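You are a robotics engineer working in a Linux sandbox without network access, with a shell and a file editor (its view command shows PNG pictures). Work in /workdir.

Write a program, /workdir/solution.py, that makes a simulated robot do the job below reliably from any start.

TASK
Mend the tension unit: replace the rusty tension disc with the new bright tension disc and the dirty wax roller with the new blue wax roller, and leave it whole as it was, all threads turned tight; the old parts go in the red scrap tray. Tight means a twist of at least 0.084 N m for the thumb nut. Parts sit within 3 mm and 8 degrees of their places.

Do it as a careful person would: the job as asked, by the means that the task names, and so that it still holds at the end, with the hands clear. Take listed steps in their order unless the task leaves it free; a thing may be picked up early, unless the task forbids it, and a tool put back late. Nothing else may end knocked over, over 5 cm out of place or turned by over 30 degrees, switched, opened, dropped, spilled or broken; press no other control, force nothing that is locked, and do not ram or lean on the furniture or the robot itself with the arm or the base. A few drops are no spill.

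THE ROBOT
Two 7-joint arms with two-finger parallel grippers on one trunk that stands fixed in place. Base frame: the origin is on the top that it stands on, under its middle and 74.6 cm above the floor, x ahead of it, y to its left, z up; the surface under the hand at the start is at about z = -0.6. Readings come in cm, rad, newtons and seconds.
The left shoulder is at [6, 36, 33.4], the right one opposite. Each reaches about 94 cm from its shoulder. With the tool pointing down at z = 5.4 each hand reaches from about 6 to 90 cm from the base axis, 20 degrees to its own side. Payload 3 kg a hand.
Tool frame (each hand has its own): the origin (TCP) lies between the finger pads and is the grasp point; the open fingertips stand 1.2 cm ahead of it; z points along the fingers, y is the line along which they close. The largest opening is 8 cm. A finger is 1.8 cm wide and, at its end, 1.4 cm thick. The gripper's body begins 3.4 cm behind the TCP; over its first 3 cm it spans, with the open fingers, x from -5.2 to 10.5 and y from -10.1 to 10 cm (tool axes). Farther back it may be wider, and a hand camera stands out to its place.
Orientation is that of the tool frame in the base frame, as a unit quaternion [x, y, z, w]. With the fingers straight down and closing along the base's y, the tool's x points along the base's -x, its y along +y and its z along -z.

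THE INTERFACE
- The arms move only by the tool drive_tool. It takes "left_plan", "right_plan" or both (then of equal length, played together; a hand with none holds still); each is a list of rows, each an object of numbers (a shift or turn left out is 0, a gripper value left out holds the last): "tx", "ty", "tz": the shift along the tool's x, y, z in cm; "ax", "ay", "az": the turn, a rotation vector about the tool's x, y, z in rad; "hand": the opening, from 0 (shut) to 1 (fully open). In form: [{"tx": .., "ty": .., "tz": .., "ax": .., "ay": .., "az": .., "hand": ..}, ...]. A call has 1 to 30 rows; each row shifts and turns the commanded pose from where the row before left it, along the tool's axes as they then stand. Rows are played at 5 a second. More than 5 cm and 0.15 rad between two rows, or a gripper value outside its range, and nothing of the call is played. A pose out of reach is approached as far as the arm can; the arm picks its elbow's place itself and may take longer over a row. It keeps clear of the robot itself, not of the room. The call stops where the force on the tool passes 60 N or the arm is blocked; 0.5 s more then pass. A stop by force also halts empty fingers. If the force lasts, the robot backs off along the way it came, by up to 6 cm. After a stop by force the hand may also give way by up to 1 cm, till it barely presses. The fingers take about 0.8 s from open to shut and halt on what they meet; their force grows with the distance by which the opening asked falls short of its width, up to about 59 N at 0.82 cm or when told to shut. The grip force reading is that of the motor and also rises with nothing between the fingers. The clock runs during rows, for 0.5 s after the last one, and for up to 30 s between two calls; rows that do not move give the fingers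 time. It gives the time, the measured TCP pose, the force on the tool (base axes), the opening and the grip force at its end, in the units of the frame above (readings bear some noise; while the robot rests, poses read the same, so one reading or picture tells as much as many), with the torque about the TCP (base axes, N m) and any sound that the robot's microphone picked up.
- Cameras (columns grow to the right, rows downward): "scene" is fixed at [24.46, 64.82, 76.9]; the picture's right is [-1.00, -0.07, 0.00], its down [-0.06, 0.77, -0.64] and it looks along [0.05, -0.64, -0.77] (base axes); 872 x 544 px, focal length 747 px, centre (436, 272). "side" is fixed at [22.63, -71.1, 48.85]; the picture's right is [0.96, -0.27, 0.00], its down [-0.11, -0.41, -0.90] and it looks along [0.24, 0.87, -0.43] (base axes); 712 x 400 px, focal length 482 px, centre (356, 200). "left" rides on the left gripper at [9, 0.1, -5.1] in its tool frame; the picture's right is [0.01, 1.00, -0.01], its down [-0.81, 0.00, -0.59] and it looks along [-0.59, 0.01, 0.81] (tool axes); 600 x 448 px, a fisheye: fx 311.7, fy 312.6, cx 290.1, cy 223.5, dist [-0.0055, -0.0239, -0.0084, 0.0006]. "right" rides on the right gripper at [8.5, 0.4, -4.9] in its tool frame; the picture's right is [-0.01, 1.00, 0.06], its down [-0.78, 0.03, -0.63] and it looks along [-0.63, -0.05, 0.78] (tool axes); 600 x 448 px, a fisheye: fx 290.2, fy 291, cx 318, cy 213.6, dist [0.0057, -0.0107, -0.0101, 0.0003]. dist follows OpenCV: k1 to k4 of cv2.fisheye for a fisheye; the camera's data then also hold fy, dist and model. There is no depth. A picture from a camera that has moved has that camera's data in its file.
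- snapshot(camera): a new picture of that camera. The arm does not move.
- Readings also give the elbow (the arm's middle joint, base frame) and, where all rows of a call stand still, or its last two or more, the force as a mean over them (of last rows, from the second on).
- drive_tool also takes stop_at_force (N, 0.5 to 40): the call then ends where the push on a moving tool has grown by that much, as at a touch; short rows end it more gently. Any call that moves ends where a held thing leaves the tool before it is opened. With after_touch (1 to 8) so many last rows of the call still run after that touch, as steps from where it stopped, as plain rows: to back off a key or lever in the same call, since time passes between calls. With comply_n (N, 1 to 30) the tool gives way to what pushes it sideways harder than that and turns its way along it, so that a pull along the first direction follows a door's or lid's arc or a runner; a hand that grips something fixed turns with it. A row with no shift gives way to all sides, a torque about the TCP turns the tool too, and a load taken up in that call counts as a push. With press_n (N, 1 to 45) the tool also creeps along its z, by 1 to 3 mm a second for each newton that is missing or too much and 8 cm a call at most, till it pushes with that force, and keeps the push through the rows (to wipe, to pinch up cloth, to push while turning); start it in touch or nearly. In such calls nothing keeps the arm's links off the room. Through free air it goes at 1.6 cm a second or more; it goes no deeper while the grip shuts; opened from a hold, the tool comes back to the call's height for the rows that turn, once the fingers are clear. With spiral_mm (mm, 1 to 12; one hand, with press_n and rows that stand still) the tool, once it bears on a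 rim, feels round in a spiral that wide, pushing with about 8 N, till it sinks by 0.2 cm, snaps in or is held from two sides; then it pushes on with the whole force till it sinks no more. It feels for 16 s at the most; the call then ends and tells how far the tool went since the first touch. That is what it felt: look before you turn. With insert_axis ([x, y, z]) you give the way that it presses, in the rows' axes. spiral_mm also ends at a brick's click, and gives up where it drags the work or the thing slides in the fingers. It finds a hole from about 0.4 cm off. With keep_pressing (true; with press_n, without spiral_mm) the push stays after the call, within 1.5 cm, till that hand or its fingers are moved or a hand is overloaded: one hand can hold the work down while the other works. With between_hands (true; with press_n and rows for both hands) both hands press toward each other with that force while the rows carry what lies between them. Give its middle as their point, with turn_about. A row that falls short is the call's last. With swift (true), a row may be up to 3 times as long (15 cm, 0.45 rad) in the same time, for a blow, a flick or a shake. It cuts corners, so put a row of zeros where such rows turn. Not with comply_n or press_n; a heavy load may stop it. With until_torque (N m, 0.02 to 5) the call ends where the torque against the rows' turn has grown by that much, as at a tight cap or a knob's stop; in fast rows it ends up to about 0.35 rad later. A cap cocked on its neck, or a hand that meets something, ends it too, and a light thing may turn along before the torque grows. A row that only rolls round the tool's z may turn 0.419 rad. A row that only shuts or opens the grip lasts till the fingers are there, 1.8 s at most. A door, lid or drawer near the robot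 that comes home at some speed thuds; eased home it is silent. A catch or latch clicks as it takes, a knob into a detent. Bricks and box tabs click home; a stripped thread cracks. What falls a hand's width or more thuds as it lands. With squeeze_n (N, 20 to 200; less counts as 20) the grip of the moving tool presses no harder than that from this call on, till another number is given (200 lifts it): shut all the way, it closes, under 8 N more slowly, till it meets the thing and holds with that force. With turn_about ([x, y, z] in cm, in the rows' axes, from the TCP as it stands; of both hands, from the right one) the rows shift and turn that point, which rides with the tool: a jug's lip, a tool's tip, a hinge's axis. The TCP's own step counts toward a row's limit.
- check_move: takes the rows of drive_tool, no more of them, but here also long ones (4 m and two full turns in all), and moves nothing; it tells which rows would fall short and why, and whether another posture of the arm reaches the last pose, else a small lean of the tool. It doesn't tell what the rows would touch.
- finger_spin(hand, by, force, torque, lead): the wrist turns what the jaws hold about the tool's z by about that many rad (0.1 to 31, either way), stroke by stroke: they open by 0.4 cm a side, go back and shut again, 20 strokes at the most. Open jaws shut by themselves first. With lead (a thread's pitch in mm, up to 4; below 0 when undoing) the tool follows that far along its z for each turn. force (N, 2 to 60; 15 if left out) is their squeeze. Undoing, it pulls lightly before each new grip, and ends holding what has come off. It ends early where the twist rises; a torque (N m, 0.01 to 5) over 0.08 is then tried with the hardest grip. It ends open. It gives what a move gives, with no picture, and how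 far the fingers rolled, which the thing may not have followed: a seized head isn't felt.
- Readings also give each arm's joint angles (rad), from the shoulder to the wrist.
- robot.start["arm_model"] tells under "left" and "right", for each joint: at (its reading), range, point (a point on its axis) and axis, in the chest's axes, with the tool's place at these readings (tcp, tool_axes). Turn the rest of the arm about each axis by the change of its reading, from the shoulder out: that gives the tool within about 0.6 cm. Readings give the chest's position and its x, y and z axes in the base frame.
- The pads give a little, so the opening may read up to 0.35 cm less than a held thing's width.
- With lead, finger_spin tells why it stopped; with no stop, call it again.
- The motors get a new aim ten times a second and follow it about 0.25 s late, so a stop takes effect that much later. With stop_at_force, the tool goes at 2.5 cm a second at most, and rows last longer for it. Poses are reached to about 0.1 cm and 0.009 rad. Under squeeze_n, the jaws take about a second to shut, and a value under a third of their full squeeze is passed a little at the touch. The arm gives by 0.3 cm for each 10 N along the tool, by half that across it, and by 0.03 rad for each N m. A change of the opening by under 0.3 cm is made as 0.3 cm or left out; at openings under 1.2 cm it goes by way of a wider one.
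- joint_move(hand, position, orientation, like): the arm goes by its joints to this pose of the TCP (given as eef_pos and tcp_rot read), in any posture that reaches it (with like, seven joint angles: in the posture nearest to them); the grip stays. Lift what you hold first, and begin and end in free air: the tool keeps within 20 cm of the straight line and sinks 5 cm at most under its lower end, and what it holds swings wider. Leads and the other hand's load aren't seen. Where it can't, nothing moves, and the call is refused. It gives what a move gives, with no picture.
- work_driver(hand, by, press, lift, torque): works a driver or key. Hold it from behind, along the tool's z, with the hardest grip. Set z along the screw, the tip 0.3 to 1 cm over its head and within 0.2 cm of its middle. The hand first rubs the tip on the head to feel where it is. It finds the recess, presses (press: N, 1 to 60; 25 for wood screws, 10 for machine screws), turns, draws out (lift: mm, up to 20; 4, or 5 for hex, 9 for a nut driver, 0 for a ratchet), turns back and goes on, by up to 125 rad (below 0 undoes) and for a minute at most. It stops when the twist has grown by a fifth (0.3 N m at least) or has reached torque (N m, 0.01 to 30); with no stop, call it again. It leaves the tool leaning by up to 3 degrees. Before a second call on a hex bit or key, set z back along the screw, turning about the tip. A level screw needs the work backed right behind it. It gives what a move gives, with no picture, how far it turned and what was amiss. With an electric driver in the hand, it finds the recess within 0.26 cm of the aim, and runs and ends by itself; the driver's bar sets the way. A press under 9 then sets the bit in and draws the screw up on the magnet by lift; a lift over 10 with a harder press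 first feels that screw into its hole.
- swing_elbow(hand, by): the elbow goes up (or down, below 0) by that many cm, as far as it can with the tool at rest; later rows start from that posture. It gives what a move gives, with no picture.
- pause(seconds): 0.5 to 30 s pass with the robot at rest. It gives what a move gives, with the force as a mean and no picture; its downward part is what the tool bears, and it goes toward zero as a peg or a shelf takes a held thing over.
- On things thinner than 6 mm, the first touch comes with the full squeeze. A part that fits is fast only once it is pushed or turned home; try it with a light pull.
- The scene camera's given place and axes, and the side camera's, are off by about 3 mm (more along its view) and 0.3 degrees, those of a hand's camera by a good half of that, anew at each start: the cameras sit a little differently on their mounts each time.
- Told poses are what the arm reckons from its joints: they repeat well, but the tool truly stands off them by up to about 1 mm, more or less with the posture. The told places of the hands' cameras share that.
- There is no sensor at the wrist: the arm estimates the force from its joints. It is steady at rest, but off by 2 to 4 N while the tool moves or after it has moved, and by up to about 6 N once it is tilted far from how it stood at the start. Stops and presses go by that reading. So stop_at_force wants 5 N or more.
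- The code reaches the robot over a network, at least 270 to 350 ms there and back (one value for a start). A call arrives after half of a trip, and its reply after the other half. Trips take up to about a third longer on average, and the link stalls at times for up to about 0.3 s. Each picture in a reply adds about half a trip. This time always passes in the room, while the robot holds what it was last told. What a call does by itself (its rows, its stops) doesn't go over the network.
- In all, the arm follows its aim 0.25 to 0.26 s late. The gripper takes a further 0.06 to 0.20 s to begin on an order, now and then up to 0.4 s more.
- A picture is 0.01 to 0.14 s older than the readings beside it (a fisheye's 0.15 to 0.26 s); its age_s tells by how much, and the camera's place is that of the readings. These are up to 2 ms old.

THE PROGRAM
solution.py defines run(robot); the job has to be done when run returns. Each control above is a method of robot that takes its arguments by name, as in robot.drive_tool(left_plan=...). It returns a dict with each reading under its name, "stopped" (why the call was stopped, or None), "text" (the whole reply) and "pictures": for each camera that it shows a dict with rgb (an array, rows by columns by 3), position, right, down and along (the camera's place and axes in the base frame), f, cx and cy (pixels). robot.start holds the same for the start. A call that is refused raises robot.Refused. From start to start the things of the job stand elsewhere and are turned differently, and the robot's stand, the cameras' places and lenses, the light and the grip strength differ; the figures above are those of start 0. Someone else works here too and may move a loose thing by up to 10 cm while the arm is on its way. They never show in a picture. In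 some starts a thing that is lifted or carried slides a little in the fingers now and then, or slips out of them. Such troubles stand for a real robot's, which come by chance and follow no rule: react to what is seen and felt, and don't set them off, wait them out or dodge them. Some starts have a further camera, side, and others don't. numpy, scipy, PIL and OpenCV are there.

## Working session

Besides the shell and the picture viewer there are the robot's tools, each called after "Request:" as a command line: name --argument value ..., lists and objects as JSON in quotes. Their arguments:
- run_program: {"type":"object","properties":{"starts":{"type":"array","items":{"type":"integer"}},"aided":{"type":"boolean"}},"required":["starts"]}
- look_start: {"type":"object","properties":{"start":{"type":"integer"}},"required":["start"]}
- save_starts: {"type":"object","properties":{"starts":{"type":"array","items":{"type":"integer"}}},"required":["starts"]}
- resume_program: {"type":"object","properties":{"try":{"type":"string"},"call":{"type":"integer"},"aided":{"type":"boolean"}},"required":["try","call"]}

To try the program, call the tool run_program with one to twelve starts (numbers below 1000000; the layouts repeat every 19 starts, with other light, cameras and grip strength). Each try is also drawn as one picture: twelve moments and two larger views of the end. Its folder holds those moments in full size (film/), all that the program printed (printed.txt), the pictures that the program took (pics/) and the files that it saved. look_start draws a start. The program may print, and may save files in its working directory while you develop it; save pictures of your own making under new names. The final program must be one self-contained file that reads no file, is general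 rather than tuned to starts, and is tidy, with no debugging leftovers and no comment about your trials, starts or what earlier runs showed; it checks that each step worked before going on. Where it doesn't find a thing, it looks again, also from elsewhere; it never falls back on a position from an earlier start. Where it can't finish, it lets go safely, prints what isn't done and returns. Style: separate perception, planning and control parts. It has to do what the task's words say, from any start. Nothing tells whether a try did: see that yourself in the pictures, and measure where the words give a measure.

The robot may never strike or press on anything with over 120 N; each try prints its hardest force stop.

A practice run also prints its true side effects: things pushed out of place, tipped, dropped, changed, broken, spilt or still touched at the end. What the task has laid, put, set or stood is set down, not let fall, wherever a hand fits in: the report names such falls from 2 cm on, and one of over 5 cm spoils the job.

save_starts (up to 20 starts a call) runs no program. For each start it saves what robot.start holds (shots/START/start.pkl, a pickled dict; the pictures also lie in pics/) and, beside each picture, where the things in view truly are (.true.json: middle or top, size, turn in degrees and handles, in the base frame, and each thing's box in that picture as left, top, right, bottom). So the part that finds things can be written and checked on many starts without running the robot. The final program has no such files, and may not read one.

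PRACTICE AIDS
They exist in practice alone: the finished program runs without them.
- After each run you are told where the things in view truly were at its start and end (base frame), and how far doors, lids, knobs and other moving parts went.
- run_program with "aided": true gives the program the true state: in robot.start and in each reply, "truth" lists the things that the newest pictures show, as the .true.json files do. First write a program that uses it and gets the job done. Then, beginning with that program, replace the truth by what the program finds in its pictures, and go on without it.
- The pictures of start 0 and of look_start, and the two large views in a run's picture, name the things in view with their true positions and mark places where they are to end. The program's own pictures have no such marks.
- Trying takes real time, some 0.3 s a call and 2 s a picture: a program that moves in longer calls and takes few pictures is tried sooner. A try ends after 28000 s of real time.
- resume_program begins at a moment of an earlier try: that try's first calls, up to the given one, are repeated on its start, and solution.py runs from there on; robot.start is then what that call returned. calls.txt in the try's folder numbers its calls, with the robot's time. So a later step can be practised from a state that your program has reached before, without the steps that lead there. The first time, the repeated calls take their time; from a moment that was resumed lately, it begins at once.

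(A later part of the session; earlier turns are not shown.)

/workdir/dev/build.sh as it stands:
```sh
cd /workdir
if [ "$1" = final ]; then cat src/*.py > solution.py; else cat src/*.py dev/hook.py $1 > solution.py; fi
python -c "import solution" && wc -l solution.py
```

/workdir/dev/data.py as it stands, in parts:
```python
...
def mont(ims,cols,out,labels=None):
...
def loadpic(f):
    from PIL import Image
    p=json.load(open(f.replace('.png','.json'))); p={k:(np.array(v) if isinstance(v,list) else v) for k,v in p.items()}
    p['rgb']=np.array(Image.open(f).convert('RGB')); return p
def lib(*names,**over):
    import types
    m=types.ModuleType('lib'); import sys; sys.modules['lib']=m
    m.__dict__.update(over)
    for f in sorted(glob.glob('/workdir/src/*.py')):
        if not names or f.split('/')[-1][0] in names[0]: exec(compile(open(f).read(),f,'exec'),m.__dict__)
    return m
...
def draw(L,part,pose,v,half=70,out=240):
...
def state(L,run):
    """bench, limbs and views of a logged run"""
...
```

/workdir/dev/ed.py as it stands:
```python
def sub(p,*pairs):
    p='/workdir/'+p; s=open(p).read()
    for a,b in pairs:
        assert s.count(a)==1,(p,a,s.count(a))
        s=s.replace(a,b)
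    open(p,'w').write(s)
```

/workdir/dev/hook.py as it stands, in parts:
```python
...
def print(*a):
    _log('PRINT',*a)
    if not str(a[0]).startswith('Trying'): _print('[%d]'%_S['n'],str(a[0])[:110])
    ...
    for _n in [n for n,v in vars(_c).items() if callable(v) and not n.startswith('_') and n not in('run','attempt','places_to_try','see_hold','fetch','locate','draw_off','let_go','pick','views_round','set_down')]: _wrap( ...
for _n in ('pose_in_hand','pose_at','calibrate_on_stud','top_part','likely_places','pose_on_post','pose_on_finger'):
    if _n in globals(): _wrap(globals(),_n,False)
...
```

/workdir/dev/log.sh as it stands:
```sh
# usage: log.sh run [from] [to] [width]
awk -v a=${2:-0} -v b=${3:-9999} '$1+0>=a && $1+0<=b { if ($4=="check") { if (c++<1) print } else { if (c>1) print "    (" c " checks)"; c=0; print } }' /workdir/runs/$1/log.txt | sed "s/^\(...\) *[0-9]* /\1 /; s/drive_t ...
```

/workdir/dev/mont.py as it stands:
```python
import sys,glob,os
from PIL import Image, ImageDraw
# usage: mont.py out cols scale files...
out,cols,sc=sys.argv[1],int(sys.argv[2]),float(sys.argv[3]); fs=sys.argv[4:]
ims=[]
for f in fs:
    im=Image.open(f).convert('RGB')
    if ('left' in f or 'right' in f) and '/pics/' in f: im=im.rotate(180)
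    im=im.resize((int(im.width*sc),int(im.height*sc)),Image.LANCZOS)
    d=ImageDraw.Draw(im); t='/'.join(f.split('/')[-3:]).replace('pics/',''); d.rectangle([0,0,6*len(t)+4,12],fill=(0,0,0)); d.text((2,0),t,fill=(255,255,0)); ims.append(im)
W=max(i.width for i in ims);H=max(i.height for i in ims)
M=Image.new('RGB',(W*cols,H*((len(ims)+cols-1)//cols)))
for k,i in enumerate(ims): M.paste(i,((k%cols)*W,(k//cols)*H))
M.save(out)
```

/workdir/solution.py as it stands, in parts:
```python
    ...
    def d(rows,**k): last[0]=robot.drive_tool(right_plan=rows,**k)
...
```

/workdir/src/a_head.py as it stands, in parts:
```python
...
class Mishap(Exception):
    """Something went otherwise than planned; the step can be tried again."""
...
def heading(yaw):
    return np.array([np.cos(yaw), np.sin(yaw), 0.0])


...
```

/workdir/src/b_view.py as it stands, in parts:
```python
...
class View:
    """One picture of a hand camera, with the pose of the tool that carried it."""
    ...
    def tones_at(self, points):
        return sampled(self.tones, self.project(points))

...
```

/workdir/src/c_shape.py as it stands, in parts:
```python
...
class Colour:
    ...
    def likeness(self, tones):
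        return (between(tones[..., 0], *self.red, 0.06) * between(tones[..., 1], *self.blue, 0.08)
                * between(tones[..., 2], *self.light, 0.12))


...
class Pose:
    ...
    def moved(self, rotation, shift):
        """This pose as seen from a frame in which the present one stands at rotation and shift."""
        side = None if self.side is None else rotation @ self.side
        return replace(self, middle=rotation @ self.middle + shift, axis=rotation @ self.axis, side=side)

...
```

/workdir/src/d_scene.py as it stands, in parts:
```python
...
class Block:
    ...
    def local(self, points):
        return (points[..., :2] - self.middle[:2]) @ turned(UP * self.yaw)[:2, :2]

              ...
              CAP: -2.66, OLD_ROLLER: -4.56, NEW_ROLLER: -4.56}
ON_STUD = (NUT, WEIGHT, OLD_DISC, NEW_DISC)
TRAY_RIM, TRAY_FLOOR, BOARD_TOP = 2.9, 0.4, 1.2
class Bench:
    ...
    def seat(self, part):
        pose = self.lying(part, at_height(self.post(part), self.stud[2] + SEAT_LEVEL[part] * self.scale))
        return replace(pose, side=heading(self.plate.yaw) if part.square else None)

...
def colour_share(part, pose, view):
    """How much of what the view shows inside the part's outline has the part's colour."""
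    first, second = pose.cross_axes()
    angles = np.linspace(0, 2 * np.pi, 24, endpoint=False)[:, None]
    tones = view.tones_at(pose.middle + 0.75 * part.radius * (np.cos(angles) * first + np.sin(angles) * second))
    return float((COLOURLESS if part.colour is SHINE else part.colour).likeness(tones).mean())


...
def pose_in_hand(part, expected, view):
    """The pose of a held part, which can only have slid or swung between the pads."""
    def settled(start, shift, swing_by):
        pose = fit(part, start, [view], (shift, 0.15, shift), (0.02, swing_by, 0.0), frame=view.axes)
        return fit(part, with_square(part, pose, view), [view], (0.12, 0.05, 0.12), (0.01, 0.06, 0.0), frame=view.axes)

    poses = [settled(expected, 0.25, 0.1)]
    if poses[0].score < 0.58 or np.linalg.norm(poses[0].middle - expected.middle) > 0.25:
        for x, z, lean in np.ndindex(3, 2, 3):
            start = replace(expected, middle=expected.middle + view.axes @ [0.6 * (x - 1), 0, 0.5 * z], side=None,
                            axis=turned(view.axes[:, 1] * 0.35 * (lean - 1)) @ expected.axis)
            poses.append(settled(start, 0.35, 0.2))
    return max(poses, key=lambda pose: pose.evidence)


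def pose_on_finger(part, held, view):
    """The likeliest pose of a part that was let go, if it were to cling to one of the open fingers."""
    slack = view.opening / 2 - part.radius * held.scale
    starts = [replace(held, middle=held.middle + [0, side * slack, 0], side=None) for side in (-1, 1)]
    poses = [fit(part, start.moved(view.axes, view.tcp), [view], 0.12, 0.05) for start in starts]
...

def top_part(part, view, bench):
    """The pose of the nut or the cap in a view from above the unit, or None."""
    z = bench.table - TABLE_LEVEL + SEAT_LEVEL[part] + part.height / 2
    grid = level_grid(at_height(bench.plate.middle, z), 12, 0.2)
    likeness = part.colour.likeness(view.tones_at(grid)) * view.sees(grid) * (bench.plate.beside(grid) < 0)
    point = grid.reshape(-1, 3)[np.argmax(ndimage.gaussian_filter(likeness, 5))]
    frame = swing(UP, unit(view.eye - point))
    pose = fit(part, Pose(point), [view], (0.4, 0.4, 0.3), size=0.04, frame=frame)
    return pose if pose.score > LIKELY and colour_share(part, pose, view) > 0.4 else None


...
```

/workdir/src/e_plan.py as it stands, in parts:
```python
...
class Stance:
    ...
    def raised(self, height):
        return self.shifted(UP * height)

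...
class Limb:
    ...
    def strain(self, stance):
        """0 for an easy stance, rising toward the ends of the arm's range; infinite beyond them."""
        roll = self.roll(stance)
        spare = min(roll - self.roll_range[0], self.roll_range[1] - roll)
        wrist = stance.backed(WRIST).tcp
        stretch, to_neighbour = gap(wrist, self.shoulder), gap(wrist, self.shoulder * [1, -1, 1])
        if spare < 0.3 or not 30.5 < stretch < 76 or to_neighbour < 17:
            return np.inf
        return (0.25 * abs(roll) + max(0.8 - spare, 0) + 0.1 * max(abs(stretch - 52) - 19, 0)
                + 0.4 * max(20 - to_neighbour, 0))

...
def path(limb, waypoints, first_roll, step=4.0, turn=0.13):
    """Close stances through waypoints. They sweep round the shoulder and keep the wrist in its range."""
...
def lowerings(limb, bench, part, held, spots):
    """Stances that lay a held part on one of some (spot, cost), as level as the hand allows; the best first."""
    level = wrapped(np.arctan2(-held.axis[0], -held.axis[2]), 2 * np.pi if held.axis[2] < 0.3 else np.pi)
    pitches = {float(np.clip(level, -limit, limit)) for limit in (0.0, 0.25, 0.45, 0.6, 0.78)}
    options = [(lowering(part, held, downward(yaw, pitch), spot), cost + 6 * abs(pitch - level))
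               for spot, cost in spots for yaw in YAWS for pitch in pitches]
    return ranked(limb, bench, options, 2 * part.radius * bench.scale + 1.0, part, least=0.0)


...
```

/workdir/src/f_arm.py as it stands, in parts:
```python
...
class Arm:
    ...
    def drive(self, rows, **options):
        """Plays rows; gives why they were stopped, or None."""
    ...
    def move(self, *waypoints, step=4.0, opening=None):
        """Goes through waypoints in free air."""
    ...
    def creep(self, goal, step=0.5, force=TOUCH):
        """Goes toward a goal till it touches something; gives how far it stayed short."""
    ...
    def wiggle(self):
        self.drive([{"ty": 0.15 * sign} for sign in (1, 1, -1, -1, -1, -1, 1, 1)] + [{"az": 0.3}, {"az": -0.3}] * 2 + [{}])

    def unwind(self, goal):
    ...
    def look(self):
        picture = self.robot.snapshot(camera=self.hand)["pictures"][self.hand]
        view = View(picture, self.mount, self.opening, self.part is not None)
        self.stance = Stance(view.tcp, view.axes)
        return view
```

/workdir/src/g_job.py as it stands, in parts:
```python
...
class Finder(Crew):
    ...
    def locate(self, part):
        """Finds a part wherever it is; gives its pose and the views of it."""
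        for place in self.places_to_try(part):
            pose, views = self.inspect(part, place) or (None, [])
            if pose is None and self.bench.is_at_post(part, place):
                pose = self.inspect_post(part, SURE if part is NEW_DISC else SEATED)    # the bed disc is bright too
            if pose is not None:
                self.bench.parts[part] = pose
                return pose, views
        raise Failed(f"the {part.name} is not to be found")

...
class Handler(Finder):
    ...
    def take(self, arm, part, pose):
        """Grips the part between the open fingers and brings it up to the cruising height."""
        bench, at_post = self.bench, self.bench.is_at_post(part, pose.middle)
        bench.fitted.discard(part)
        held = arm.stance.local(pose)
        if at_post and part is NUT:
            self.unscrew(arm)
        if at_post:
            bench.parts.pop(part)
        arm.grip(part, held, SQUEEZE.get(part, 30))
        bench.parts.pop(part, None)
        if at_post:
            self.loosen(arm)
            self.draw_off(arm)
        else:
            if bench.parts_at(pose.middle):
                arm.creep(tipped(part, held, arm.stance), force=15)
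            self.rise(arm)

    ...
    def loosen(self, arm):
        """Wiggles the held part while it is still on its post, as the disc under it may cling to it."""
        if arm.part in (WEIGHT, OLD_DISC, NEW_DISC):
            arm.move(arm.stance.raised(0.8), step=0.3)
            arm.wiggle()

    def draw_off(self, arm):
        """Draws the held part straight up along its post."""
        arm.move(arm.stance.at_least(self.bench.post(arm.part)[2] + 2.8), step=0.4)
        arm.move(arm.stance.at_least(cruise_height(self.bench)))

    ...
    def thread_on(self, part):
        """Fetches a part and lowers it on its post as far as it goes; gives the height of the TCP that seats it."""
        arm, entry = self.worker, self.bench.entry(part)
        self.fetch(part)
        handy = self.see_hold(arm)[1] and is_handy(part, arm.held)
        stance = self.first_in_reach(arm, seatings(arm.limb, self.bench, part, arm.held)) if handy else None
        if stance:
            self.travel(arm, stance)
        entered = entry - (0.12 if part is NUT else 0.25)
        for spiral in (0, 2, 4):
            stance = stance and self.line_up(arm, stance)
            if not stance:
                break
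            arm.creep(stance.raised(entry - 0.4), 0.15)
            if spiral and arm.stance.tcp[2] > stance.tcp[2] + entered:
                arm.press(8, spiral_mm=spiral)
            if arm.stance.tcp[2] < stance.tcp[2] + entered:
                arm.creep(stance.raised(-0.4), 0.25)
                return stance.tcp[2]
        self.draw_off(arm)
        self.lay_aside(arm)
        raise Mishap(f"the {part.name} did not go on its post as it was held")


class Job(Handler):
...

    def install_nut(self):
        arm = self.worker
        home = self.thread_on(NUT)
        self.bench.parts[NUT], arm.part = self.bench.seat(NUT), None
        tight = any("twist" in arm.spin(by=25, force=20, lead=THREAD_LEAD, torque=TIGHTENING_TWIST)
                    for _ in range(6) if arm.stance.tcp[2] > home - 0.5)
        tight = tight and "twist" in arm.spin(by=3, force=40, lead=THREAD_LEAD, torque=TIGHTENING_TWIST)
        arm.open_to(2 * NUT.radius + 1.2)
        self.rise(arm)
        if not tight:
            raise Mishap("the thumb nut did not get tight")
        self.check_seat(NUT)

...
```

```bash
cd /workdir; grep -h "^start\|^spiral" runs/033_start43/printed.txt | cut -c1-330; echo; for r in runs/032_start* runs/018_start*; do awk '/> install_nut/{f=1} f&&/= thread_on/{h=$5; split(prev,a,"[][]"); split(a[2],b," "); printf "%.2f ", b[3]-h; f=0} /drive_tool/{prev=$0}' $r/log.txt; done; echo; grep -h "spiral_mm" runs/032*/log.txt runs/018*/log.txt | sed 's/.*q7 [-0-9.]* //' | cut -c1-150
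```

```text
start [34.8, 15.9, 8.4] 1 578.6 [34.83, 15.96, 9.33] [-2.0, 0.6, -1.2] 0.185 None {}
spiral [34.9, 16.1, 7.9] 0 583.7 [34.89, 16.11, 8.87] [0.0, -0.2, 1.6] 0.192 stopped in row 5 (right hand): it sank and bears again, or is held from two sides; the commanded pose is now the measured one {'the right tool went since the first touch': [0.05, 0.1, -0.43]}
spiral [34.9, 16.1, 7.9] 1 592.0 [34.91, 16.06, 8.88] [-0.5, 1.0, -1.6] 0.183 stopped in row 5 (right hand): it sank and bears again, or is held from two sides; the commanded pose is now the measured one {'the right tool went since the first touch': [-0.03, -0.08, 0.01]}

0.77 0.80 0.94 1.00 0.67 0.75 0.72 0.81 0.97 0.97 0.51 0.88 0.90 0.78 0.68 0.80 0.68 0.64 0.79 0.57 0.81 
row 5: it sank and bears again, or is held from two sides {'the right tool went since the first touch': [0.06, -0.01, 0.0]}
row 5: it sank and bears again, or is held from two sides {'the right tool went since the first touch': [0.04, 0.1, 0.0]}
row 5: it sank and bears again, or is held from two sides {'the right tool went since the first touch': [-0.02, -0.12, 0.0]}
row 5: it sank and bears again, or is held from two sides {'the right tool went since the first touch': [0.01, 0.12, -2.49]}
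row 5: it sank and bears again, or is held from two sides {'the right tool went since the first touch': [-0.03, -0.05, -0.26]}
row 5: it sank and bears again, or is held from two sides {'the right tool went since the first touch': [-0.06, -0.13, -2.7]}
row 5: it sank and bears again, or is held from two sides {'the right tool went since the first touch': [-0.07, -0.09, -2.79]}
 {'the right tool went since the first touch': [-0.07, -0.14, 0.0]}
row 5: it sank and bears again, or is held from two sides {'the right tool went since the first touch': [-0.09, -0.11, -2.8]}
row 5: it sank and bears again, or is held from two sides {'the right tool went since the first touch': [0.14, 0.19, -2.54]}
row 5: it sank and bears again, or is held from two sides {'the right tool went since the first touch': [0.13, 0.19, -0.98], 'heard': 'snap'}
row 5: it sank and bears again, or is held from two sides {'the right tool went since the first touch': [-0.02, -0.04, -0.09]}
row 5: it sank and bears again, or is held from two sides {'the right tool went since the first touch': [0.03, 0.15, -2.49]}
 {'the right tool went since the first touch': [0.0, 0.0, 0.0]}
row 5: it sank and bears again, or is held from two sides {'the right tool went since the first touch': [0.0, 0.0, 0.0]}
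row 5: it sank and bears again, or is held from two sides {'the right tool went since the first touch': [0.0, 0.0, 0.0]}
row 5: it sank and bears again, or is held from two sides {'the right tool went since the first touch': [0.0, 0.04, 0.0]}
 {'the right tool went since the first touch': [0.01, -0.01, -0.03]}
row 5: it sank and bears again, or is held from two sides {'the right tool went since the first touch': [-0.01, -0.01, -0.01]}
row 5: it sank and bears again, or is held from two sides {'the right tool went since the first touch': [0.02, -0.08, -0.02]}
 {'the right tool went since the first touch': [0.09, 0.07, -0.05]}
row 5: it sank and bears again, or is held from two sides {'the right tool went since the first touch': [0.03, 0.17, -0.8]}
row 5: it sank and bears again, or is held from two sides {'the right tool went since the first touch': [0.01, -0.14, -0.01]}
row 5: it sank and bears again, or is held from two sides {'the right tool went since the first touch': [0.01, 0.09, -0.11]}
row 5: it sank and bears again, or is held from two sides {'the right tool went since the first touch': [0.04, 0.24, -0.88]}
row 5: it sank and bears again, or is held from two sides {'the right tool went since the first touch': [0.03, 0.13, -0.01]}
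row 5: it sank and bears again, or is held from two sides {'the right tool went since the first touch': [-0.01, 0.07, -2.52]}
```

```bash
cd /workdir; cat > /tmp/a.py <<'E'
import re,glob,numpy as np
arr=lambda s:np.array(s.split(),float)
R={}
for f in sorted(glob.glob('runs/0[123]*_start*/log.txt')):
    if int(f[5:8])<15: continue
    ns=[]
    for l in open(f):
        if '> inspect ' in l: ns=[]
        m=re.search(r'^ *(\d+).*= pose_at (.*) P\(\[(.*?)\] ax\[(.*?)\] q([\d.]+) e(-?\d+)\) TRUE \[(.*?)\] t(\d+) \S+ @(\d+)',l)
        if m:
            if m[1] not in ns: ns.append(m[1])
            err=np.linalg.norm((arr(m[3])-arr(m[7].replace(',',' ')))[:2])
            if len(ns)==2: R.setdefault((m[2],err<1),[]).append((float(m[5]),int(m[6]),f[5:16]+':'+m[1],int(m[8])))
for k in sorted(R):
    v=sorted(R[k],reverse=not k[1]); print(k,len(v),v[:4])
E
python /tmp/a.py; sh dev/log.sh 032_start29 56 110 175 | grep -v "^... \. r {[0-9]*} .* w [78]\.[0-9]* q7" | grep -v "> inspect\|> thread_on\|> install"
```

```text
('blue wax roller', np.False_) 4 [(0.73, 49, '032_start43:482', 0), (0.4, 22, '018_start33:297', 0), (0.32, 13, '018_start33:262', 0), (0.23, 13, '018_start33:306', 0)]
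('blue wax roller', np.True_) 63 [(0.52, 29, '018_start30:233', 0), (0.63, 47, '029_start27:284', 90), (0.64, 43, '018_start33:269', 0), (0.67, 40, '018_start29:573', 0)]
('bright tension disc', np.False_) 11 [(0.47, 22, '028_start27:478', 90), (0.46, 21, '028_start27:282', 90), (0.45, 21, '028_start27:111', 90), (0.45, 20, '028_start27:214', 90)]
('bright tension disc', np.True_) 61 [(0.53, 60, '032_start43:115', 30), (0.54, 35, '032_start41:152', 126), (0.54, 35, '032_start41:223', 126), (0.54, 36, '032_start41:232', 126)]
('dirty wax roller', np.False_) 1 [(0.72, 47, '032_start43:568', 0)]
('dirty wax roller', np.True_) 16 [(0.75, 50, '018_start33:406', 0), (0.76, 51, '018_start32:353', 0), (0.76, 52, '016_start22:355', 0), (0.77, 52, '016_start24:381', 0)]
('retaining cap', np.False_) 6 [(0.79, 26, '032_start43:515', 0), (0.0, 0, '029_start35:239', 0), (0.0, 0, '029_start35:230', 1), (0.0, 0, '029_start35:221', 1)]
('retaining cap', np.True_) 35 [(0.63, 28, '028_start27:696', 0), (0.64, 29, '028_start27:675', 0), (0.7, 30, '028_start27:773', 90), (0.71, 25, '029_start35:273', 0)]
('rusty tension disc', np.False_) 3 [(0.0, 0, '016_start29:145', 0), (0.0, 0, '016_start29:134', 0), (0.0, 0, '016_start29:105', 0)]
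('rusty tension disc', np.True_) 25 [(0.51, 55, '018_start29:158', 0), (0.52, 54, '018_start29:142', 0), (0.52, 55, '018_start29:109', 0), (0.53, 56, '018_start29:93', 0)]
('tension weight', np.True_) 31 [(0.7, 34, '018_start29:99', 0), (0.71, 34, '018_start29:115', 0), (0.72, 35, '018_start29:148', 0), (0.74, 36, '018_start29:165', 0)]
('thumb nut', np.True_) 48 [(0.76, 36, '032_start43:314', 180), (0.77, 36, '016_start23:199', 0), (0.77, 36, '032_start43:376', 180), (0.78, 37, '016_start23:224', 0)]
 56 = pose_on_finger thumb nut P([14.59 17.47 2.35] ax[-0.01 0. 1. ] q0.15 e-3) TRUE [15.0 17.3 -0.3] t0 y60.0 @56
 57 . r {6} [14.93 17.24 11.88] F [-1.3 0.3 1.1] Tz -0.05 w 3.67 q7 0.81 
 57 > remove weight
 58 > reach_for right weight S([25.95 17.24 6.41] yaw1.31 z[0. 0.])
 59 . r {7} [25.99 17.27 11.79] F [-0.2 0.6 1.7] Tz -0.04 w 4.07 q7 0.117 
 60 . r {6 saf: 10} [25.88 17.27 9.28] F [-0.1 0.3 2.8] Tz 0.06 w 4.07 q7 0.148 
 61 . r {8 saf: 6.0} [25.96 17.23 6.99] F [0.1 0.2 1.2] Tz 0.11 w 4.07 q7 0.169 
 62 . r {5 saf: 6.0} [26.03 17.31 6.43] F [0.1 0.3 1.8] Tz 0.12 w 4.07 q7 0.173 
 62 = reach_for P([25.95 17.24 5.21] ax[0. 0. 1.] q0.00 e0) TRUE [25.9 17.3 5.2] t0 y-85.0 @62
 62 > take right weight
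 63 . r {3 squeeze_n: 30} [26.02 17.3 6.41] F [0.9 0.5 1.7] Tz 0.16 w 2.54 q7 0.175 
 63 > loosen right
 64 . r {4} [25.98 17.25 7.2] F [0.8 -0.3 -2.0] Tz 0.04 w 2.54 q7 0.166 
 65 . r {13} [26.01 17.29 7.24] F [0.1 0.0 0.2] Tz -0.04 w 2.54 q7 0.161 
 66 . r {10} [26.02 17.24 10.61] F [1.6 -1.5 0.0] Tz -0.03 w 2.54 q7 0.126 
 67 . r {2} [25.98 17.22 11.8] F [0.5 -0.8 -0.1] Tz -0.07 w 2.54 q7 0.112 
 67 > lay_aside right
 68 = in_hand weight was [ 0.08 -0. 1.22] now P([-0.03 -0.01 1.19] ax[ 0.03 -0.01 -1. ] q0.58 e28) TRUE [ 0.02 -0.02 1.26] t0
 70 . r {10} [16.94 0.27 11.81] F [0.8 1.1 1.0] Tz 0.0 w 2.54 q7 0.447 
 71 = in_hand weight was [-0.03 -0.01 1.19] now P([-0.13 -0.01 1.26] ax[ 0.03 -0. -1. ] q0.51 e23) TRUE [0. 0.01 1.27] t1
 72 . r {4} [16.82 0.19 5.08] F [-0.7 -1.1 0.1] Tz -0.04 w 2.54 q7 0.744 {heard: thud}
 73 . r {12 saf: 6.0} [16.86 0.2 2.22] F [1.6 0.6 1.9] Tz 0.0 w 2.54 q7 0.838 
 74 . r {15 saf: 6.0} [16.82 0.16 1.46] F [0.2 -0.8 3.6] Tz 0.04 w 2.54 q7 0.88 row 9: touch 
 76 . r {2} [16.82 0.16 1.46] F [0.3 -0.4 3.1] Tz 0.04 w 3.64 q7 0.88 
 77 . r {3} [16.83 0.19 3.94] F [2.3 -0.7 1.4] Tz -0.1 w 3.64 q7 0.81 
 78 = pose_on_finger weight P([16.48 0.59 2.47] ax[ 0.01 -0.02 1. ] q0.19 e-1) TRUE [16.8 0.1 0.2] t0 y-116.0 @78
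 79 . r {6} [16.85 0.21 11.89] F [1.3 -0.2 -0.2] Tz -0.03 w 3.64 q7 0.445 
 79 > scrap rusty disc
 80 > reach_for right rusty disc S([25.95 17.24 5.41] yaw1.31 z[0. 0.])
 81 . r {7} [25.98 17.27 11.81] F [0.8 -0.8 0.8] Tz -0.07 w 5.74 q7 0.136 
 82 . r {8 saf: 10} [25.97 17.25 8.27] F [0.1 -1.2 3.2] Tz -0.03 w 5.74 q7 0.175 
 83 . r {8 saf: 6.0} [25.97 17.29 6.03] F [-0.5 -2.0 3.2] Tz 0.04 w 5.74 q7 0.206 
 84 . r {6 saf: 6.0} [25.93 17.26 5.45] F [0.6 -0.6 2.5] Tz 0.04 w 5.74 q7 0.206 
 84 = reach_for P([25.95 17.24 4.51] ax[0. 0. 1.] q0.00 e0) TRUE [21.6 -4.2 -0.4] t0 y-114.0 @84
 84 > take right rusty disc
 85 . r {3 squeeze_n: 30} [25.95 17.26 5.45] F [0.7 -0.7 2.5] Tz -0.05 w 0.94 q7 0.204 
 86 . r {2} [25.95 17.26 5.45] F [0.9 -0.7 2.5] Tz 0.02 w 5.72 q7 0.204 
 86 PRINT Trying again: the fingers did not close on the rusty disc.
 86 > scrap rusty disc
 87 . r {27} [35.78 -45.23 35.84] F [0.9 0.5 1.9] Tz -0.06 w 5.72 q7 -0.237 
 88 . l {7} [38.11 47.98 27.96] F [-0.3 1.3 0.0] Tz 0.11 w 7.99 q7 -0.201 
 90 . l {9} [37.9 21.96 28.12] F [-2.6 1.3 0.8] Tz 0.06 w 7.99 q7 0.237 
 92 . l {12} [35.91 57.98 36.0] F [0.3 1.2 -2.2] Tz 0.03 w 7.99 q7 -0.443 
 96 = likely_places rusty disc ([21.6 -4.37 -0.28],[ 47.62 -50.41 -0.28],[14.99 78.66 -0.28]) TRUE [21.6 -4.2 -0.4] t0 y-114.0 @96
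 99 = pose_at rusty disc P([21.62 -4.21 0.06] ax[0.06 0.15 0.99] q0.68 e83) TRUE [21.6 -4.2 -0.4] t0 y-114.0 @99
 99 = pose_at rusty disc P([27.31 9.46 2.85] ax[ 0.23 -0.42 0.88] q0.00 e0) TRUE [21.6 -4.2 -0.4] t0 y-114.0 @99
102 = pose_at rusty disc P([21.59 -4.22 -0.46] ax[-0.09 -0.08 0.99] q0.63 e76) TRUE [21.6 -4.2 -0.4] t0 y-114.0 @102
102 = inspect (P([21.59 -4.22 -0.04] ax[-0.09 -0.08 0.99] q0.63 e76),(V99,V102)) TRUE [21.6 -4.2 -0.4] t0 y-114.0 @102
103 > reach_for right rusty disc S([21.51 -4.29 0.85] yaw1.57 z[0.09 0.08])
104 . r {8} [21.21 -4.49 11.82] F [0.7 -1.2 0.7] Tz -0.04 w 5.71 q7 -0.51 
105 . r {17 saf: 10} [21.31 -4.47 3.6] F [0.9 0.9 3.4] Tz -0.1 w 5.71 q7 0.749 
107 . r {8 saf: 6.0} [21.49 -4.35 1.29] F [1.1 -0.6 2.8] Tz -0.13 w 5.71 q7 0.923 
108 . r {6 saf: 6.0} [21.49 -4.42 0.82] F [-0.2 -0.7 3.8] Tz -0.1 w 5.71 q7 0.937 row 6: touch 
109 = reach_for P([21.61 -4.27 -0.29] ax[-0. 0. 1.] q0.59 e68) TRUE [21.6 -4.2 -0.4] t0 y-114.0 @109
109 > take right rusty disc
110 . r {3 squeeze_n: 30} [21.55 -4.36 0.83] F [0.4 -1.4 2.3] Tz -0.08 w 4.23 q7 0.948 
```

```bash
cd /workdir; cat > /tmp/a.py <<'E'
import sys; sys.path.insert(0,'dev')
from data import *
L=lib()
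fs=[]
for run in sorted(glob.glob('runs/01[5678]_*')+glob.glob('runs/032_*')):
    try: b,limbs,V=state(L,run[5:])
    except Exception as e: continue
    for r in V.rec:
        t=r['truth']
        for d in ('rusty tension disc','bright tension disc','bed disc'):
            if r['part'] and r['part']!=d and d in t and r['part'] in t and np.linalg.norm(np.subtract(t[d]['centre'],t[r['part']]['centre']))<2:
                print(run,r['n'],r['part'],d,np.round(np.subtract(t[d]['centre'],t[r['part']]['centre']),2),t[d]['tilt'],t[r['part']]['tilt'],t[d]['yaw']-t[r['part']]['yaw'],round(b.scale,3)); fs.append(V[r['n']].file)
import os
os.system('python dev/mont.py v/t.png 3 0.7 '+' '.join(fs[-6:]))
E
python /tmp/a.py
```

```text
runs/018_start29 62 tension weight rusty tension disc [ 0.   0.  -0.7] 0 0 0.0 0.98
runs/018_start29 65 tension weight rusty tension disc [ 0.   0.  -0.7] 1 1 0.0 0.98
runs/018_start29 123 tension weight rusty tension disc [ 0.   0.  -0.7] 0 0 0.0 0.98
runs/018_start29 126 tension weight rusty tension disc [ 0.   0.  -0.8] 2 2 0.0 0.98
runs/018_start32 62 tension weight rusty tension disc [ 0.   0.  -0.7] 0 0 0.0 1.005
runs/018_start32 65 tension weight rusty tension disc [ 0.   0.  -0.7] 1 1 0.0 1.005
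runs/018_start34 62 tension weight rusty tension disc [ 0.   0.  -1.4] 7 0 0.0 1.016
runs/032_start29 68 tension weight rusty tension disc [ 0.   0.  -0.7] 0 0 0.0 0.977
runs/032_start29 71 tension weight rusty tension disc [ 0.   0.  -0.7] 2 1 0.0 0.977
runs/032_start30 69 tension weight rusty tension disc [ 0.   0.  -0.7] 0 0 0.0 0.994
runs/032_start30 72 tension weight rusty tension disc [ 0.   0.  -0.7] 1 1 0.0 0.994
```

View /workdir/v/t.png

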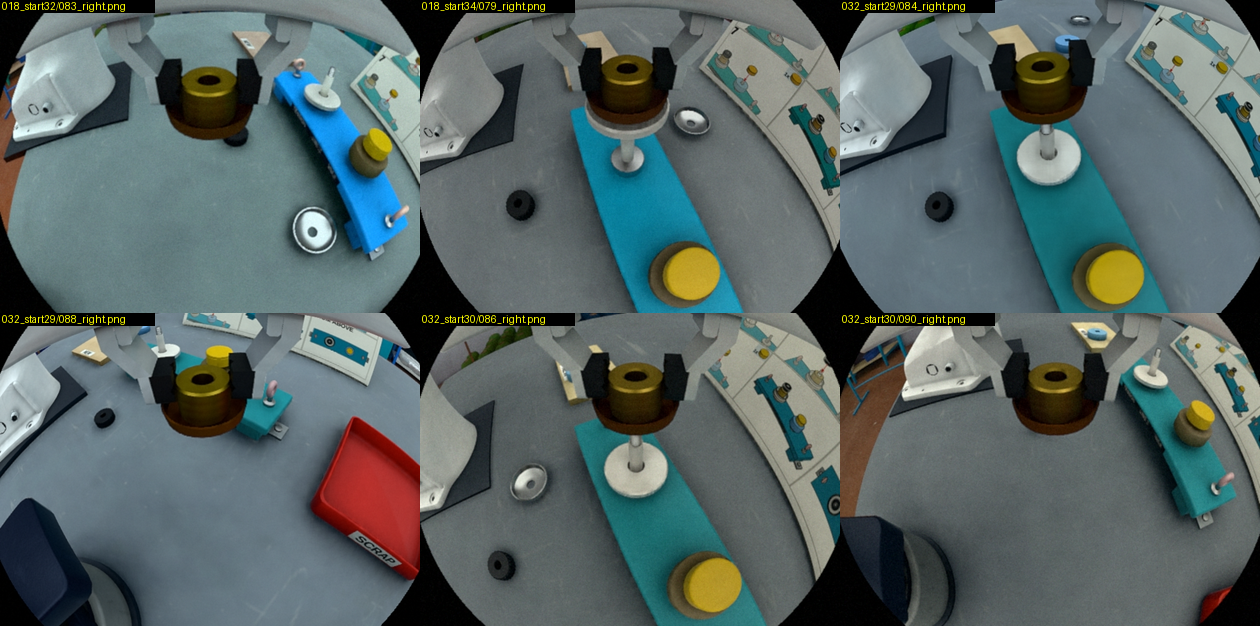

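```bash
cd /workdir; grep -n "squeeze_n': 30" runs/032_start30/log.txt | head -1 | cut -c1-60; grep -n "squeeze_n': 30" runs/018_start34/log.txt runs/018_start32/log.txt runs/018_start29/log.txt -m1 | cut -c1-80; cat > solution.py <<'E'
import numpy as np
def run(robot):
    last=[None]
    def show(tag):
        r=robot.snapshot(camera='right')
        T={t['name']:t for t in r.get('truth') or [] if isinstance(t,dict)}
        l=last[0]
        print(tag,[(T[k]['centre'][2],T[k]['yaw']) for k in ('tension weight','rusty tension disc','bed disc') if k in T],(l['stopped'] or '')[:20])
        return T['tension weight']['centre'][2]-T['rusty tension disc']['centre'][2]>1.2
    def d(rows,**k): last[0]=robot.drive_tool(right_plan=rows,**k)
    up=lambda: d([{'tz':-0.4}]*4+[{}])
    down=lambda: d([{'tz':0.25}]*8,stop_at_force=6)
    up()
    if show('lift'): return
    d([{k:0.2*s} for k in ('tx','ty') for s in (1,1,1,-1,-1,-1,-1,-1,-1,1,1,1)]+[{}])
    if show('side'): return
    d([{k:0.06*s} for k in ('ax','ay') for s in (1,1,1,-1,-1,-1,-1,-1,-1,1,1,1)]+[{}],turn_about=[0,0,1.2])
    if show('tilt'): return
    down(); d([{'az':0.3*s} for s in (1,1,1,-1,-1,-1,-1,-1,-1,1,1,1)],press_n=15); up()
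    if show('twist'): return
    down(); d([{'hand':0.5},{}]); d([{'hand':0},{},{}]); up()
    if show('regrip'): return
    d([{'tz':0.4}]*2+[{}]); d([{'hand':0.5},{}]); d([{'tz':0.4}]*2+[{}]); d([{'hand':0},{},{}]); up()
    if show('drop'): return
E
```

```text
66: 64   359   . drive_tool r {'right_plan': 3, 'squeeze_n':
runs/018_start34/log.txt:60: 59   288   . drive_tool r {'right_plan': 3, 'squeez
runs/018_start32/log.txt:60: 59   289   . drive_tool r {'right_plan': 3, 'squeez
runs/018_start29/log.txt:60: 59   324   . drive_tool r {'right_plan': 3, 'squeez
```

Request:
resume_program --try "032_start29" --call 63 --aided true

```text
start 29: the program ran to its end; ended at 344 s after 6 calls; force stops 0; side effects: tu weight is still touched; picture: runs/034_start29/film.png
truly, at the start (base frame, cm): bed disc middle [25.9, 17.3, 3.7], turned -85.0 degrees; bright tension disc middle [42.1, 49.7, -0.4], turned -161.0 degrees; tension weight middle [25.9, 17.3, 5.2], turned -85.0 degrees; blue wax roller middle [35.4, 39.4, -0.1], turned 175.0 degrees; thumb nut middle [25.9, 17.3, 7.2], turned -85.0 degrees; retaining cap middle [26.8, 7.9, 5.8], turned -85.0 degrees; rusty tension disc middle [25.9, 17.3, 4.5], turned -85.0 degrees; dirty wax roller middle [26.8, 7.9, 4.1], turned -85.0 degrees; scrap top [28.5, -15.7, -0.4], turned -86.0 degrees; leaflet middle [55.4, 14.3, 12.1], turned -80.0 degrees; red scrap tray middle [28.5, -15.7, 0.6], turned -86.0 degrees
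truly, at the end (base frame, cm): bed disc middle [25.9, 17.3, 3.7], turned -89.0 degrees; bright tension disc middle [42.1, 49.7, -0.4], turned -161.0 degrees; tension weight middle [26.0, 17.2, 6.7], turned -89.0 degrees; blue wax roller middle [35.4, 39.4, -0.1], turned 175.0 degrees; thumb nut middle [15.0, 17.3, -0.3], turned 60.0 degrees; retaining cap middle [26.8, 7.9, 5.8], turned -85.0 degrees; rusty tension disc middle [26.0, 17.3, 4.5], turned -89.0 degrees; dirty wax roller middle [26.8, 7.9, 4.1], turned -85.0 degrees; scrap top [28.5, -15.7, -0.4], turned -86.0 degrees; leaflet middle [55.4, 14.3, 12.1], turned -80.0 degrees; red scrap tray middle [28.5, -15.7, 0.6], turned -86.0 degrees
lift [(6.8, -85.0), (6.0, -85.0), (5.2, -85.0)] 
side [(6.7, -87.0), (6.0, -87.0), (3.7, -89.0)] 
tilt [(6.7, -89.0), (4.5, -89.0), (3.7, -89.0)]
```

Request:
resume_program --try "032_start30" --call 64 --aided true

```text
start 30: the program ran to its end; ended at 368 s after 4 calls; force stops 0; side effects: tu weight is still touched; picture: runs/035_start30/film.png
truly, at the start (base frame, cm): bed disc middle [31.1, 18.7, 4.2], turned -91.0 degrees; bright tension disc middle [21.3, 24.2, 0.2], turned 24.0 degrees; tension weight middle [31.1, 18.7, 5.8], turned -91.0 degrees; blue wax roller middle [31.7, 39.8, 1.6], turned -9.0 degrees; thumb nut middle [31.1, 18.7, 7.9], turned -91.0 degrees; retaining cap middle [30.9, 9.1, 6.5], turned -91.0 degrees; rusty tension disc middle [31.1, 18.7, 5.1], turned -91.0 degrees; dirty wax roller middle [30.9, 9.1, 4.7], turned -91.0 degrees; scrap top [31.0, -17.3, 0.1], turned -109.0 degrees; leaflet middle [57.3, 15.5, 13.8], turned -103.0 degrees
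truly, at the end (base frame, cm): bed disc middle [31.1, 18.7, 4.2], turned -91.0 degrees; bright tension disc middle [21.3, 24.2, 0.2], turned 24.0 degrees; tension weight middle [31.2, 18.7, 7.4], turned -91.0 degrees; blue wax roller middle [31.7, 39.8, 1.6], turned -9.0 degrees; thumb nut middle [16.1, 16.6, 0.3], turned -86.0 degrees; retaining cap middle [30.9, 9.1, 6.5], turned -91.0 degrees; rusty tension disc middle [31.1, 18.7, 5.1], turned -92.0 degrees; dirty wax roller middle [30.9, 9.1, 4.7], turned -91.0 degrees; scrap top [31.0, -17.3, 0.1], turned -109.0 degrees; leaflet middle [57.3, 15.5, 13.8], turned -103.0 degrees; red scrap tray middle [31.0, -17.3, 1.1], turned -109.0 degrees
lift [(7.4, -91.0), (6.7, -91.0), (4.2, -91.0)] 
side [(7.4, -91.0), (5.1, -92.0), (4.2, -91.0)]
```

```bash
cd /workdir; cat > /tmp/e.py <<'E'
import sys; sys.path.insert(0,'dev')
from ed import sub
sub('src/d_scene.py',('''def top_part(part, view, bench):''','''def is_followed(part, view, bench, lift):
    """Whether the disc under the weight, or the bed disc under a disc, has come up the stud with it."""
    under = bench.seat(OLD_DISC)
    if part is not WEIGHT:
        under = replace(under, middle=under.middle - UP * BED_DEPTH * bench.scale, axis=-UP)
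    stayed, followed = (fit(OLD_DISC, under.moved(np.eye(3), UP * z), [view], 0.1).score for z in (0.0, lift))
    return followed > stayed


def top_part(part, view, bench):'''),
('''ON_STUD = (''','''BED_DEPTH = 0.85    # from the middle of the tension disc down to that of the bed disc, which lies the other way up
ON_STUD = ('''),
('''    """The pose of a held part, which can only have slid or swung between the pads."""''',
'''    """The pose of a held part, which can only have slid or swung between the pads.

    One view tells little about distance, so a slide is taken to be along the fingers wherever that is plausible.
    """'''),
('''            poses.append(settled(start, 0.35, 0.2))
    return max(poses, key=lambda pose: pose.evidence)
''','''            poses.append(settled(start, 0.35, 0.2))
    pose = max(poses, key=lambda pose: pose.evidence)
    sight, across = pose.middle - view.eye, view.axes[:, 0]
    drift = (pose.middle - expected.middle) @ across
    plain = replace(pose, middle=pose.middle - sight * drift / (sight @ across))
    score = fit(part, plain, [view], 0.03, (0.01, 0.03, 0.0), frame=view.axes).score
    return plain if abs(drift) < 0.35 or score > pose.score - 0.05 else pose
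'''))
sub('src/e_plan.py',("not 30.5 < stretch < 76","not 27 < stretch < 76"),
("                + 0.4 * max(20 - to_neighbour, 0))","                + 1.5 * max(30.5 - stretch, 0) + 0.4 * max(20 - to_neighbour, 0))"),
('''    pitches = {float(np.clip(level, -limit, limit)) for limit in (0.0, 0.25, 0.45, 0.6, 0.78)}
''','''    pitches = {float(np.clip(level, -limit, limit)) for limit in (0.0, 0.25, 0.45, 0.6, 0.78)} | {-0.15, 0.15}
'''),
("cost + 6 * abs(pitch - level))","cost + 12 * abs(pitch - level))"))
sub('src/f_arm.py',('''        self.drive([{"ty": 0.15 * sign} for sign in (1, 1, -1, -1, -1, -1, 1, 1)] + [{"az": 0.3}, {"az": -0.3}] * 2 + [{}])
''','''        """Moves and tips the held part a little to all four sides."""
        start, signs = self.stance, [1] * 3 + [-1] * 6 + [1] * 3
        steps = (("tx", 0.17), ("ty", 0.17), ("ax", 0.055), ("ay", 0.055))
        self.drive([{key: step * sign} for key, step in steps for sign in signs], turn_about=self.held.middle.tolist())
        self.move(start, step=0.2)
'''))
sub('src/g_job.py',('''        """Wiggles the held part while it is still on its post, as the disc under it may cling to it."""
        if arm.part in (WEIGHT, OLD_DISC, NEW_DISC):
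            arm.move(arm.stance.raised(0.8), step=0.3)
            arm.wiggle()
''','''        """Lifts the held part a little way up the stud, and wiggles it as long as a disc clings to it."""
        lift = 1.6
        arm.move(arm.stance.raised(lift), step=0.4)
        for _ in range(6):
            if not is_followed(arm.part, arm.look(), self.bench, lift):
                return
            arm.wiggle()
'''),
('''        bench.fitted.discard(part)
        held = arm.stance.local(pose)
''','''        on_disc = part in bench.fitted and part in (WEIGHT, OLD_DISC)
        bench.fitted.discard(part)
        held = arm.stance.local(pose)
'''),
('''        if at_post:
            self.loosen(arm)
            self.draw_off(arm)
''','''        if on_disc:
            self.loosen(arm)
        if at_post:
            self.draw_off(arm)
'''),
('''        entered = entry - (0.12 if part is NUT else 0.25)
        for spiral in (0, 2, 4):
''','''        entered = entry - (0.28 if part is NUT else 0.5)
        for spiral in (2, 3, 5):
'''),
('''            arm.creep(stance.raised(entry - 0.4), 0.15)
            if spiral and arm.stance.tcp[2] > stance.tcp[2] + entered:
''','''            arm.creep(stance.raised(entered - 0.2), 0.15)
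            if part is NUT or arm.stance.tcp[2] > stance.tcp[2] + entered:
'''),
('''    def install_nut(self):
        arm = self.worker
        home = self.thread_on(NUT)
''','''    def start_thread(self, arm):
        """Turns the held nut till a light pull shows that its thread has caught."""
        for turn in (0.15, 0.25, 0.25):
            stance = arm.stance
            arm.drive([{"az": turn}] * 6, press_n=5)
            if arm.creep(arm.stance.raised(0.8), 0.08, 11) > 0.5:
                return
            arm.move(stance.raised(0.3), step=0.2)
        self.draw_off(arm)
        raise Mishap("the thread of the thumb nut did not catch")

    def install_nut(self):
        arm = self.worker
        home = self.thread_on(NUT)
        self.start_thread(arm)
'''))
sub('dev/hook.py',("'pose_on_finger')","'pose_on_finger','is_followed')"))
E
python /tmp/e.py
cat > /tmp/a.py <<'E'
import sys; sys.path.insert(0,'dev')
from data import *
L=lib()
for base,run,k in (('032_start29','034_start29',3),('032_start30','035_start30',2)):
    b,limbs,V=state(L,base); m=V[[r['n'] for r in V.rec if r['hand']=='right'][0]].mount
    for f in sorted(glob.glob('runs/%s/pics/*right.png'%run))[-k:]:
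        v=L.View(loadpic(f),m,2.55,True)
        u=b.seat(L.OLD_DISC); w=L.replace(u,middle=u.middle-L.UP*.85*b.scale,axis=-L.UP)
        print(f,[[(lambda p:(round(p.score,2),round(float(p.middle[2]-x.middle[2]),2)))(L.fit(L.OLD_DISC,x.moved(np.eye(3),L.UP*z),[v],0.1)) for z in (0,1.6)] for x in (u,w)])
E
python /tmp/a.py
```

```text
runs/034_start29/pics/082_right.png [[(0.0, 0.0), (0.32, 1.58)], [(0.0, 0.0), (0.38, 1.69)]]
runs/034_start29/pics/084_right.png [[(0.0, 0.0), (0.32, 1.65)], [(0.0, 0.0), (0.2, 1.54)]]
runs/034_start29/pics/087_right.png [[(0.0, 0.0), (0.1, 1.7)], [(0.0, 0.0), (0.37, 1.46)]]
runs/035_start30/pics/084_right.png [[(0.0, 0.0), (0.34, 1.58)], [(0.0, 0.0), (0.26, 1.42)]]
runs/035_start30/pics/086_right.png [[(0.0, 0.0), (0.13, 1.68)], [(0.0, 0.0), (0.4, 1.36)]]
```

```bash
cd /workdir; cat > /tmp/a.py <<'E'
import sys; sys.path.insert(0,'dev')
from data import *
L=lib()
ims=[];lab=[]
for base,run,k in (('032_start29','034_start29',3),('032_start30','035_start30',2)):
    b,limbs,V=state(L,base); m=V[[r['n'] for r in V.rec if r['hand']=='right'][0]].mount
    for f in sorted(glob.glob('runs/%s/pics/*right.png'%run))[-k:]:
        v=L.View(loadpic(f),m,2.55,False)
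        u=b.seat(L.OLD_DISC); w=L.replace(u,middle=u.middle-L.UP*.85*b.scale,axis=-L.UP)
        for x in (u,w):
            for z in (0,1.6):
                p=L.fit(L.OLD_DISC,x.moved(np.eye(3),L.UP*z),[v],0.1)
                ims.append(draw(L,L.OLD_DISC,p,v,90,250)); lab.append('%.2f %.2f c%.2f'%(p.score,p.middle[2]-x.middle[2],L.colour_share(L.OLD_DISC,p,v)))
mont(ims[:12],4,'v/t.png',lab); print(lab)
E
python /tmp/a.py
```

```text
['0.31 0.20 c0.62', '0.32 1.58 c0.90', '0.19 0.03 c0.42', '0.36 1.63 c0.70', '0.20 0.12 c0.58', '0.32 1.65 c0.82', '0.32 -0.04 c0.38', '0.22 1.43 c0.62', '0.49 -0.01 c0.71', '0.10 1.70 c0.53', '0.42 0.16 c0.63', '0.36 1.45 c0.68', '0.20 0.08 c0.56', '0.34 1.58 c0.60', '0.33 -0.04 c0.42', '0.26 1.62 c0.67', '0.47 -0.06 c0.75', '0.13 1.68 c0.32', '0.46 0.11 c0.67', '0.39 1.50 c0.70']
```

View /workdir/v/t.png

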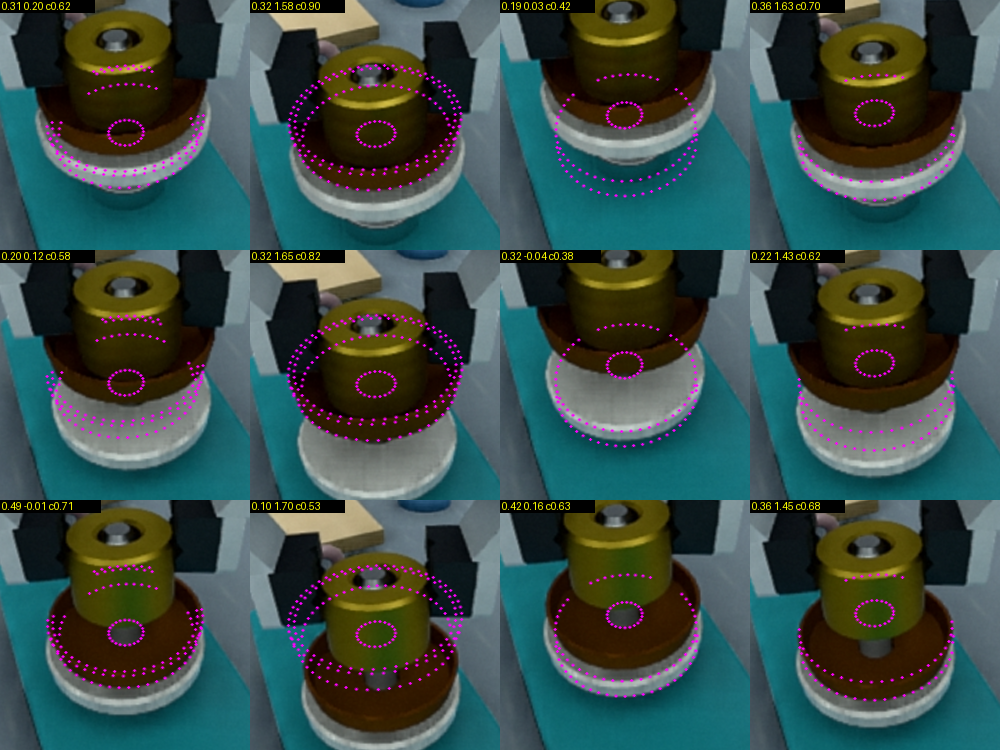

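```bash
cd /workdir; cat > /tmp/e.py <<'E'
import sys,re; sys.path.insert(0,'dev')
from ed import sub
s=open('src/d_scene.py').read()
a=s.index('def is_followed'); b=s.index('def top_part')
s=s[:a]+'''def is_followed(part, view, bench):
    """Whether the disc under the lifted weight, or the bed disc under the lifted disc, has left its seat too."""
    colour, rise = (OLD_DISC.colour, 0.25) if part is WEIGHT else (COLOURLESS, -0.6)
    seat = bench.seat(OLD_DISC)
    toward = np.arctan2(*(view.eye - seat.middle)[1::-1])
    near_rim = OLD_DISC.radius * seat.scale * np.array([heading(toward + turn) for turn in np.linspace(-0.6, 0.6, 13)])
    return colour.likeness(view.tones_at(seat.middle + UP * rise + near_rim)).mean() < 0.4


'''+s[b:]
s=re.sub(r'BED_DEPTH = .*\n','',s)
open('src/d_scene.py','w').write(s)
sub('src/g_job.py',('''        lift = 1.6
        arm.move(arm.stance.raised(lift), step=0.4)
''','''        arm.move(arm.stance.raised(1.6), step=0.4)
'''),("arm.look(), self.bench, lift)","arm.look(), self.bench)"))
E
python /tmp/e.py
cat > /tmp/a.py <<'E'
import sys; sys.path.insert(0,'dev')
from data import *
L=lib()
src=open('src/d_scene.py').read(); exec(src[src.index('def is_followed'):src.index('def top_part')].replace('.mean() < 0.4','.mean()'),L.__dict__)
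for base,run,k in (('032_start29','034_start29',3),('032_start30','035_start30',2)):
    b,limbs,V=state(L,base); m=V[[r['n'] for r in V.rec if r['hand']=='right'][0]].mount
    for f in sorted(glob.glob('runs/%s/pics/*right.png'%run))[-k:]:
        v=L.View(loadpic(f),m,2.55,False); print([round(float(L.is_followed(p,v,b)),2) for p in (L.WEIGHT,L.OLD_DISC)])
for p in (L.WEIGHT,L.OLD_DISC):
  o=[]
  for run in sorted(glob.glob('runs/01[5678]_*')+glob.glob('runs/032_*')):
    try: b,limbs,V=state(L,run[5:]); n=[r['n'] for r in V.rec if r['part']==p.name][0]; v=V[n]
    except Exception as e: continue
    if L.gap(v.tcp,b.stud)<1: o.append('%s:%.2f'%(run[-2:],L.is_followed(p,v,b)))
    else:
        ns=[r['n'] for r in V.rec if r['part']==L.NEW_DISC.name and L.gap(V[r['n']].tcp,b.stud)<1]
        if ns: o.append('%s*%.2f'%(run[-2:],L.is_followed(p,V[ns[0]],b)))
  print(p.name,' '.join(o))
E
python /tmp/a.py
```

```text
[0.0, 0.0]
[0.0, 1.0]
[1.0, 1.0]
[0.0, 1.0]
[1.0, 1.0]
tension weight 29:0.00 30:1.00 31:1.00 32:0.00 33:0.80 34:0.00 35:1.00 36:1.00 37:1.00 38:1.00 21:1.00 23:1.00 29:0.00 30:0.00 34:1.00 39:0.95 40:1.00 41:1.00 42:1.00 43:0.91
rusty tension disc 29*1.00 30*1.00 31*1.00 32*1.00 33*1.00 34*1.00 35*1.00 36*1.00 37*1.00 38*1.00 21*1.00 23*1.00 29*1.00 30*1.00 34*1.00 39*1.00 40*1.00 41*1.00 42*1.00 43*1.00
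```

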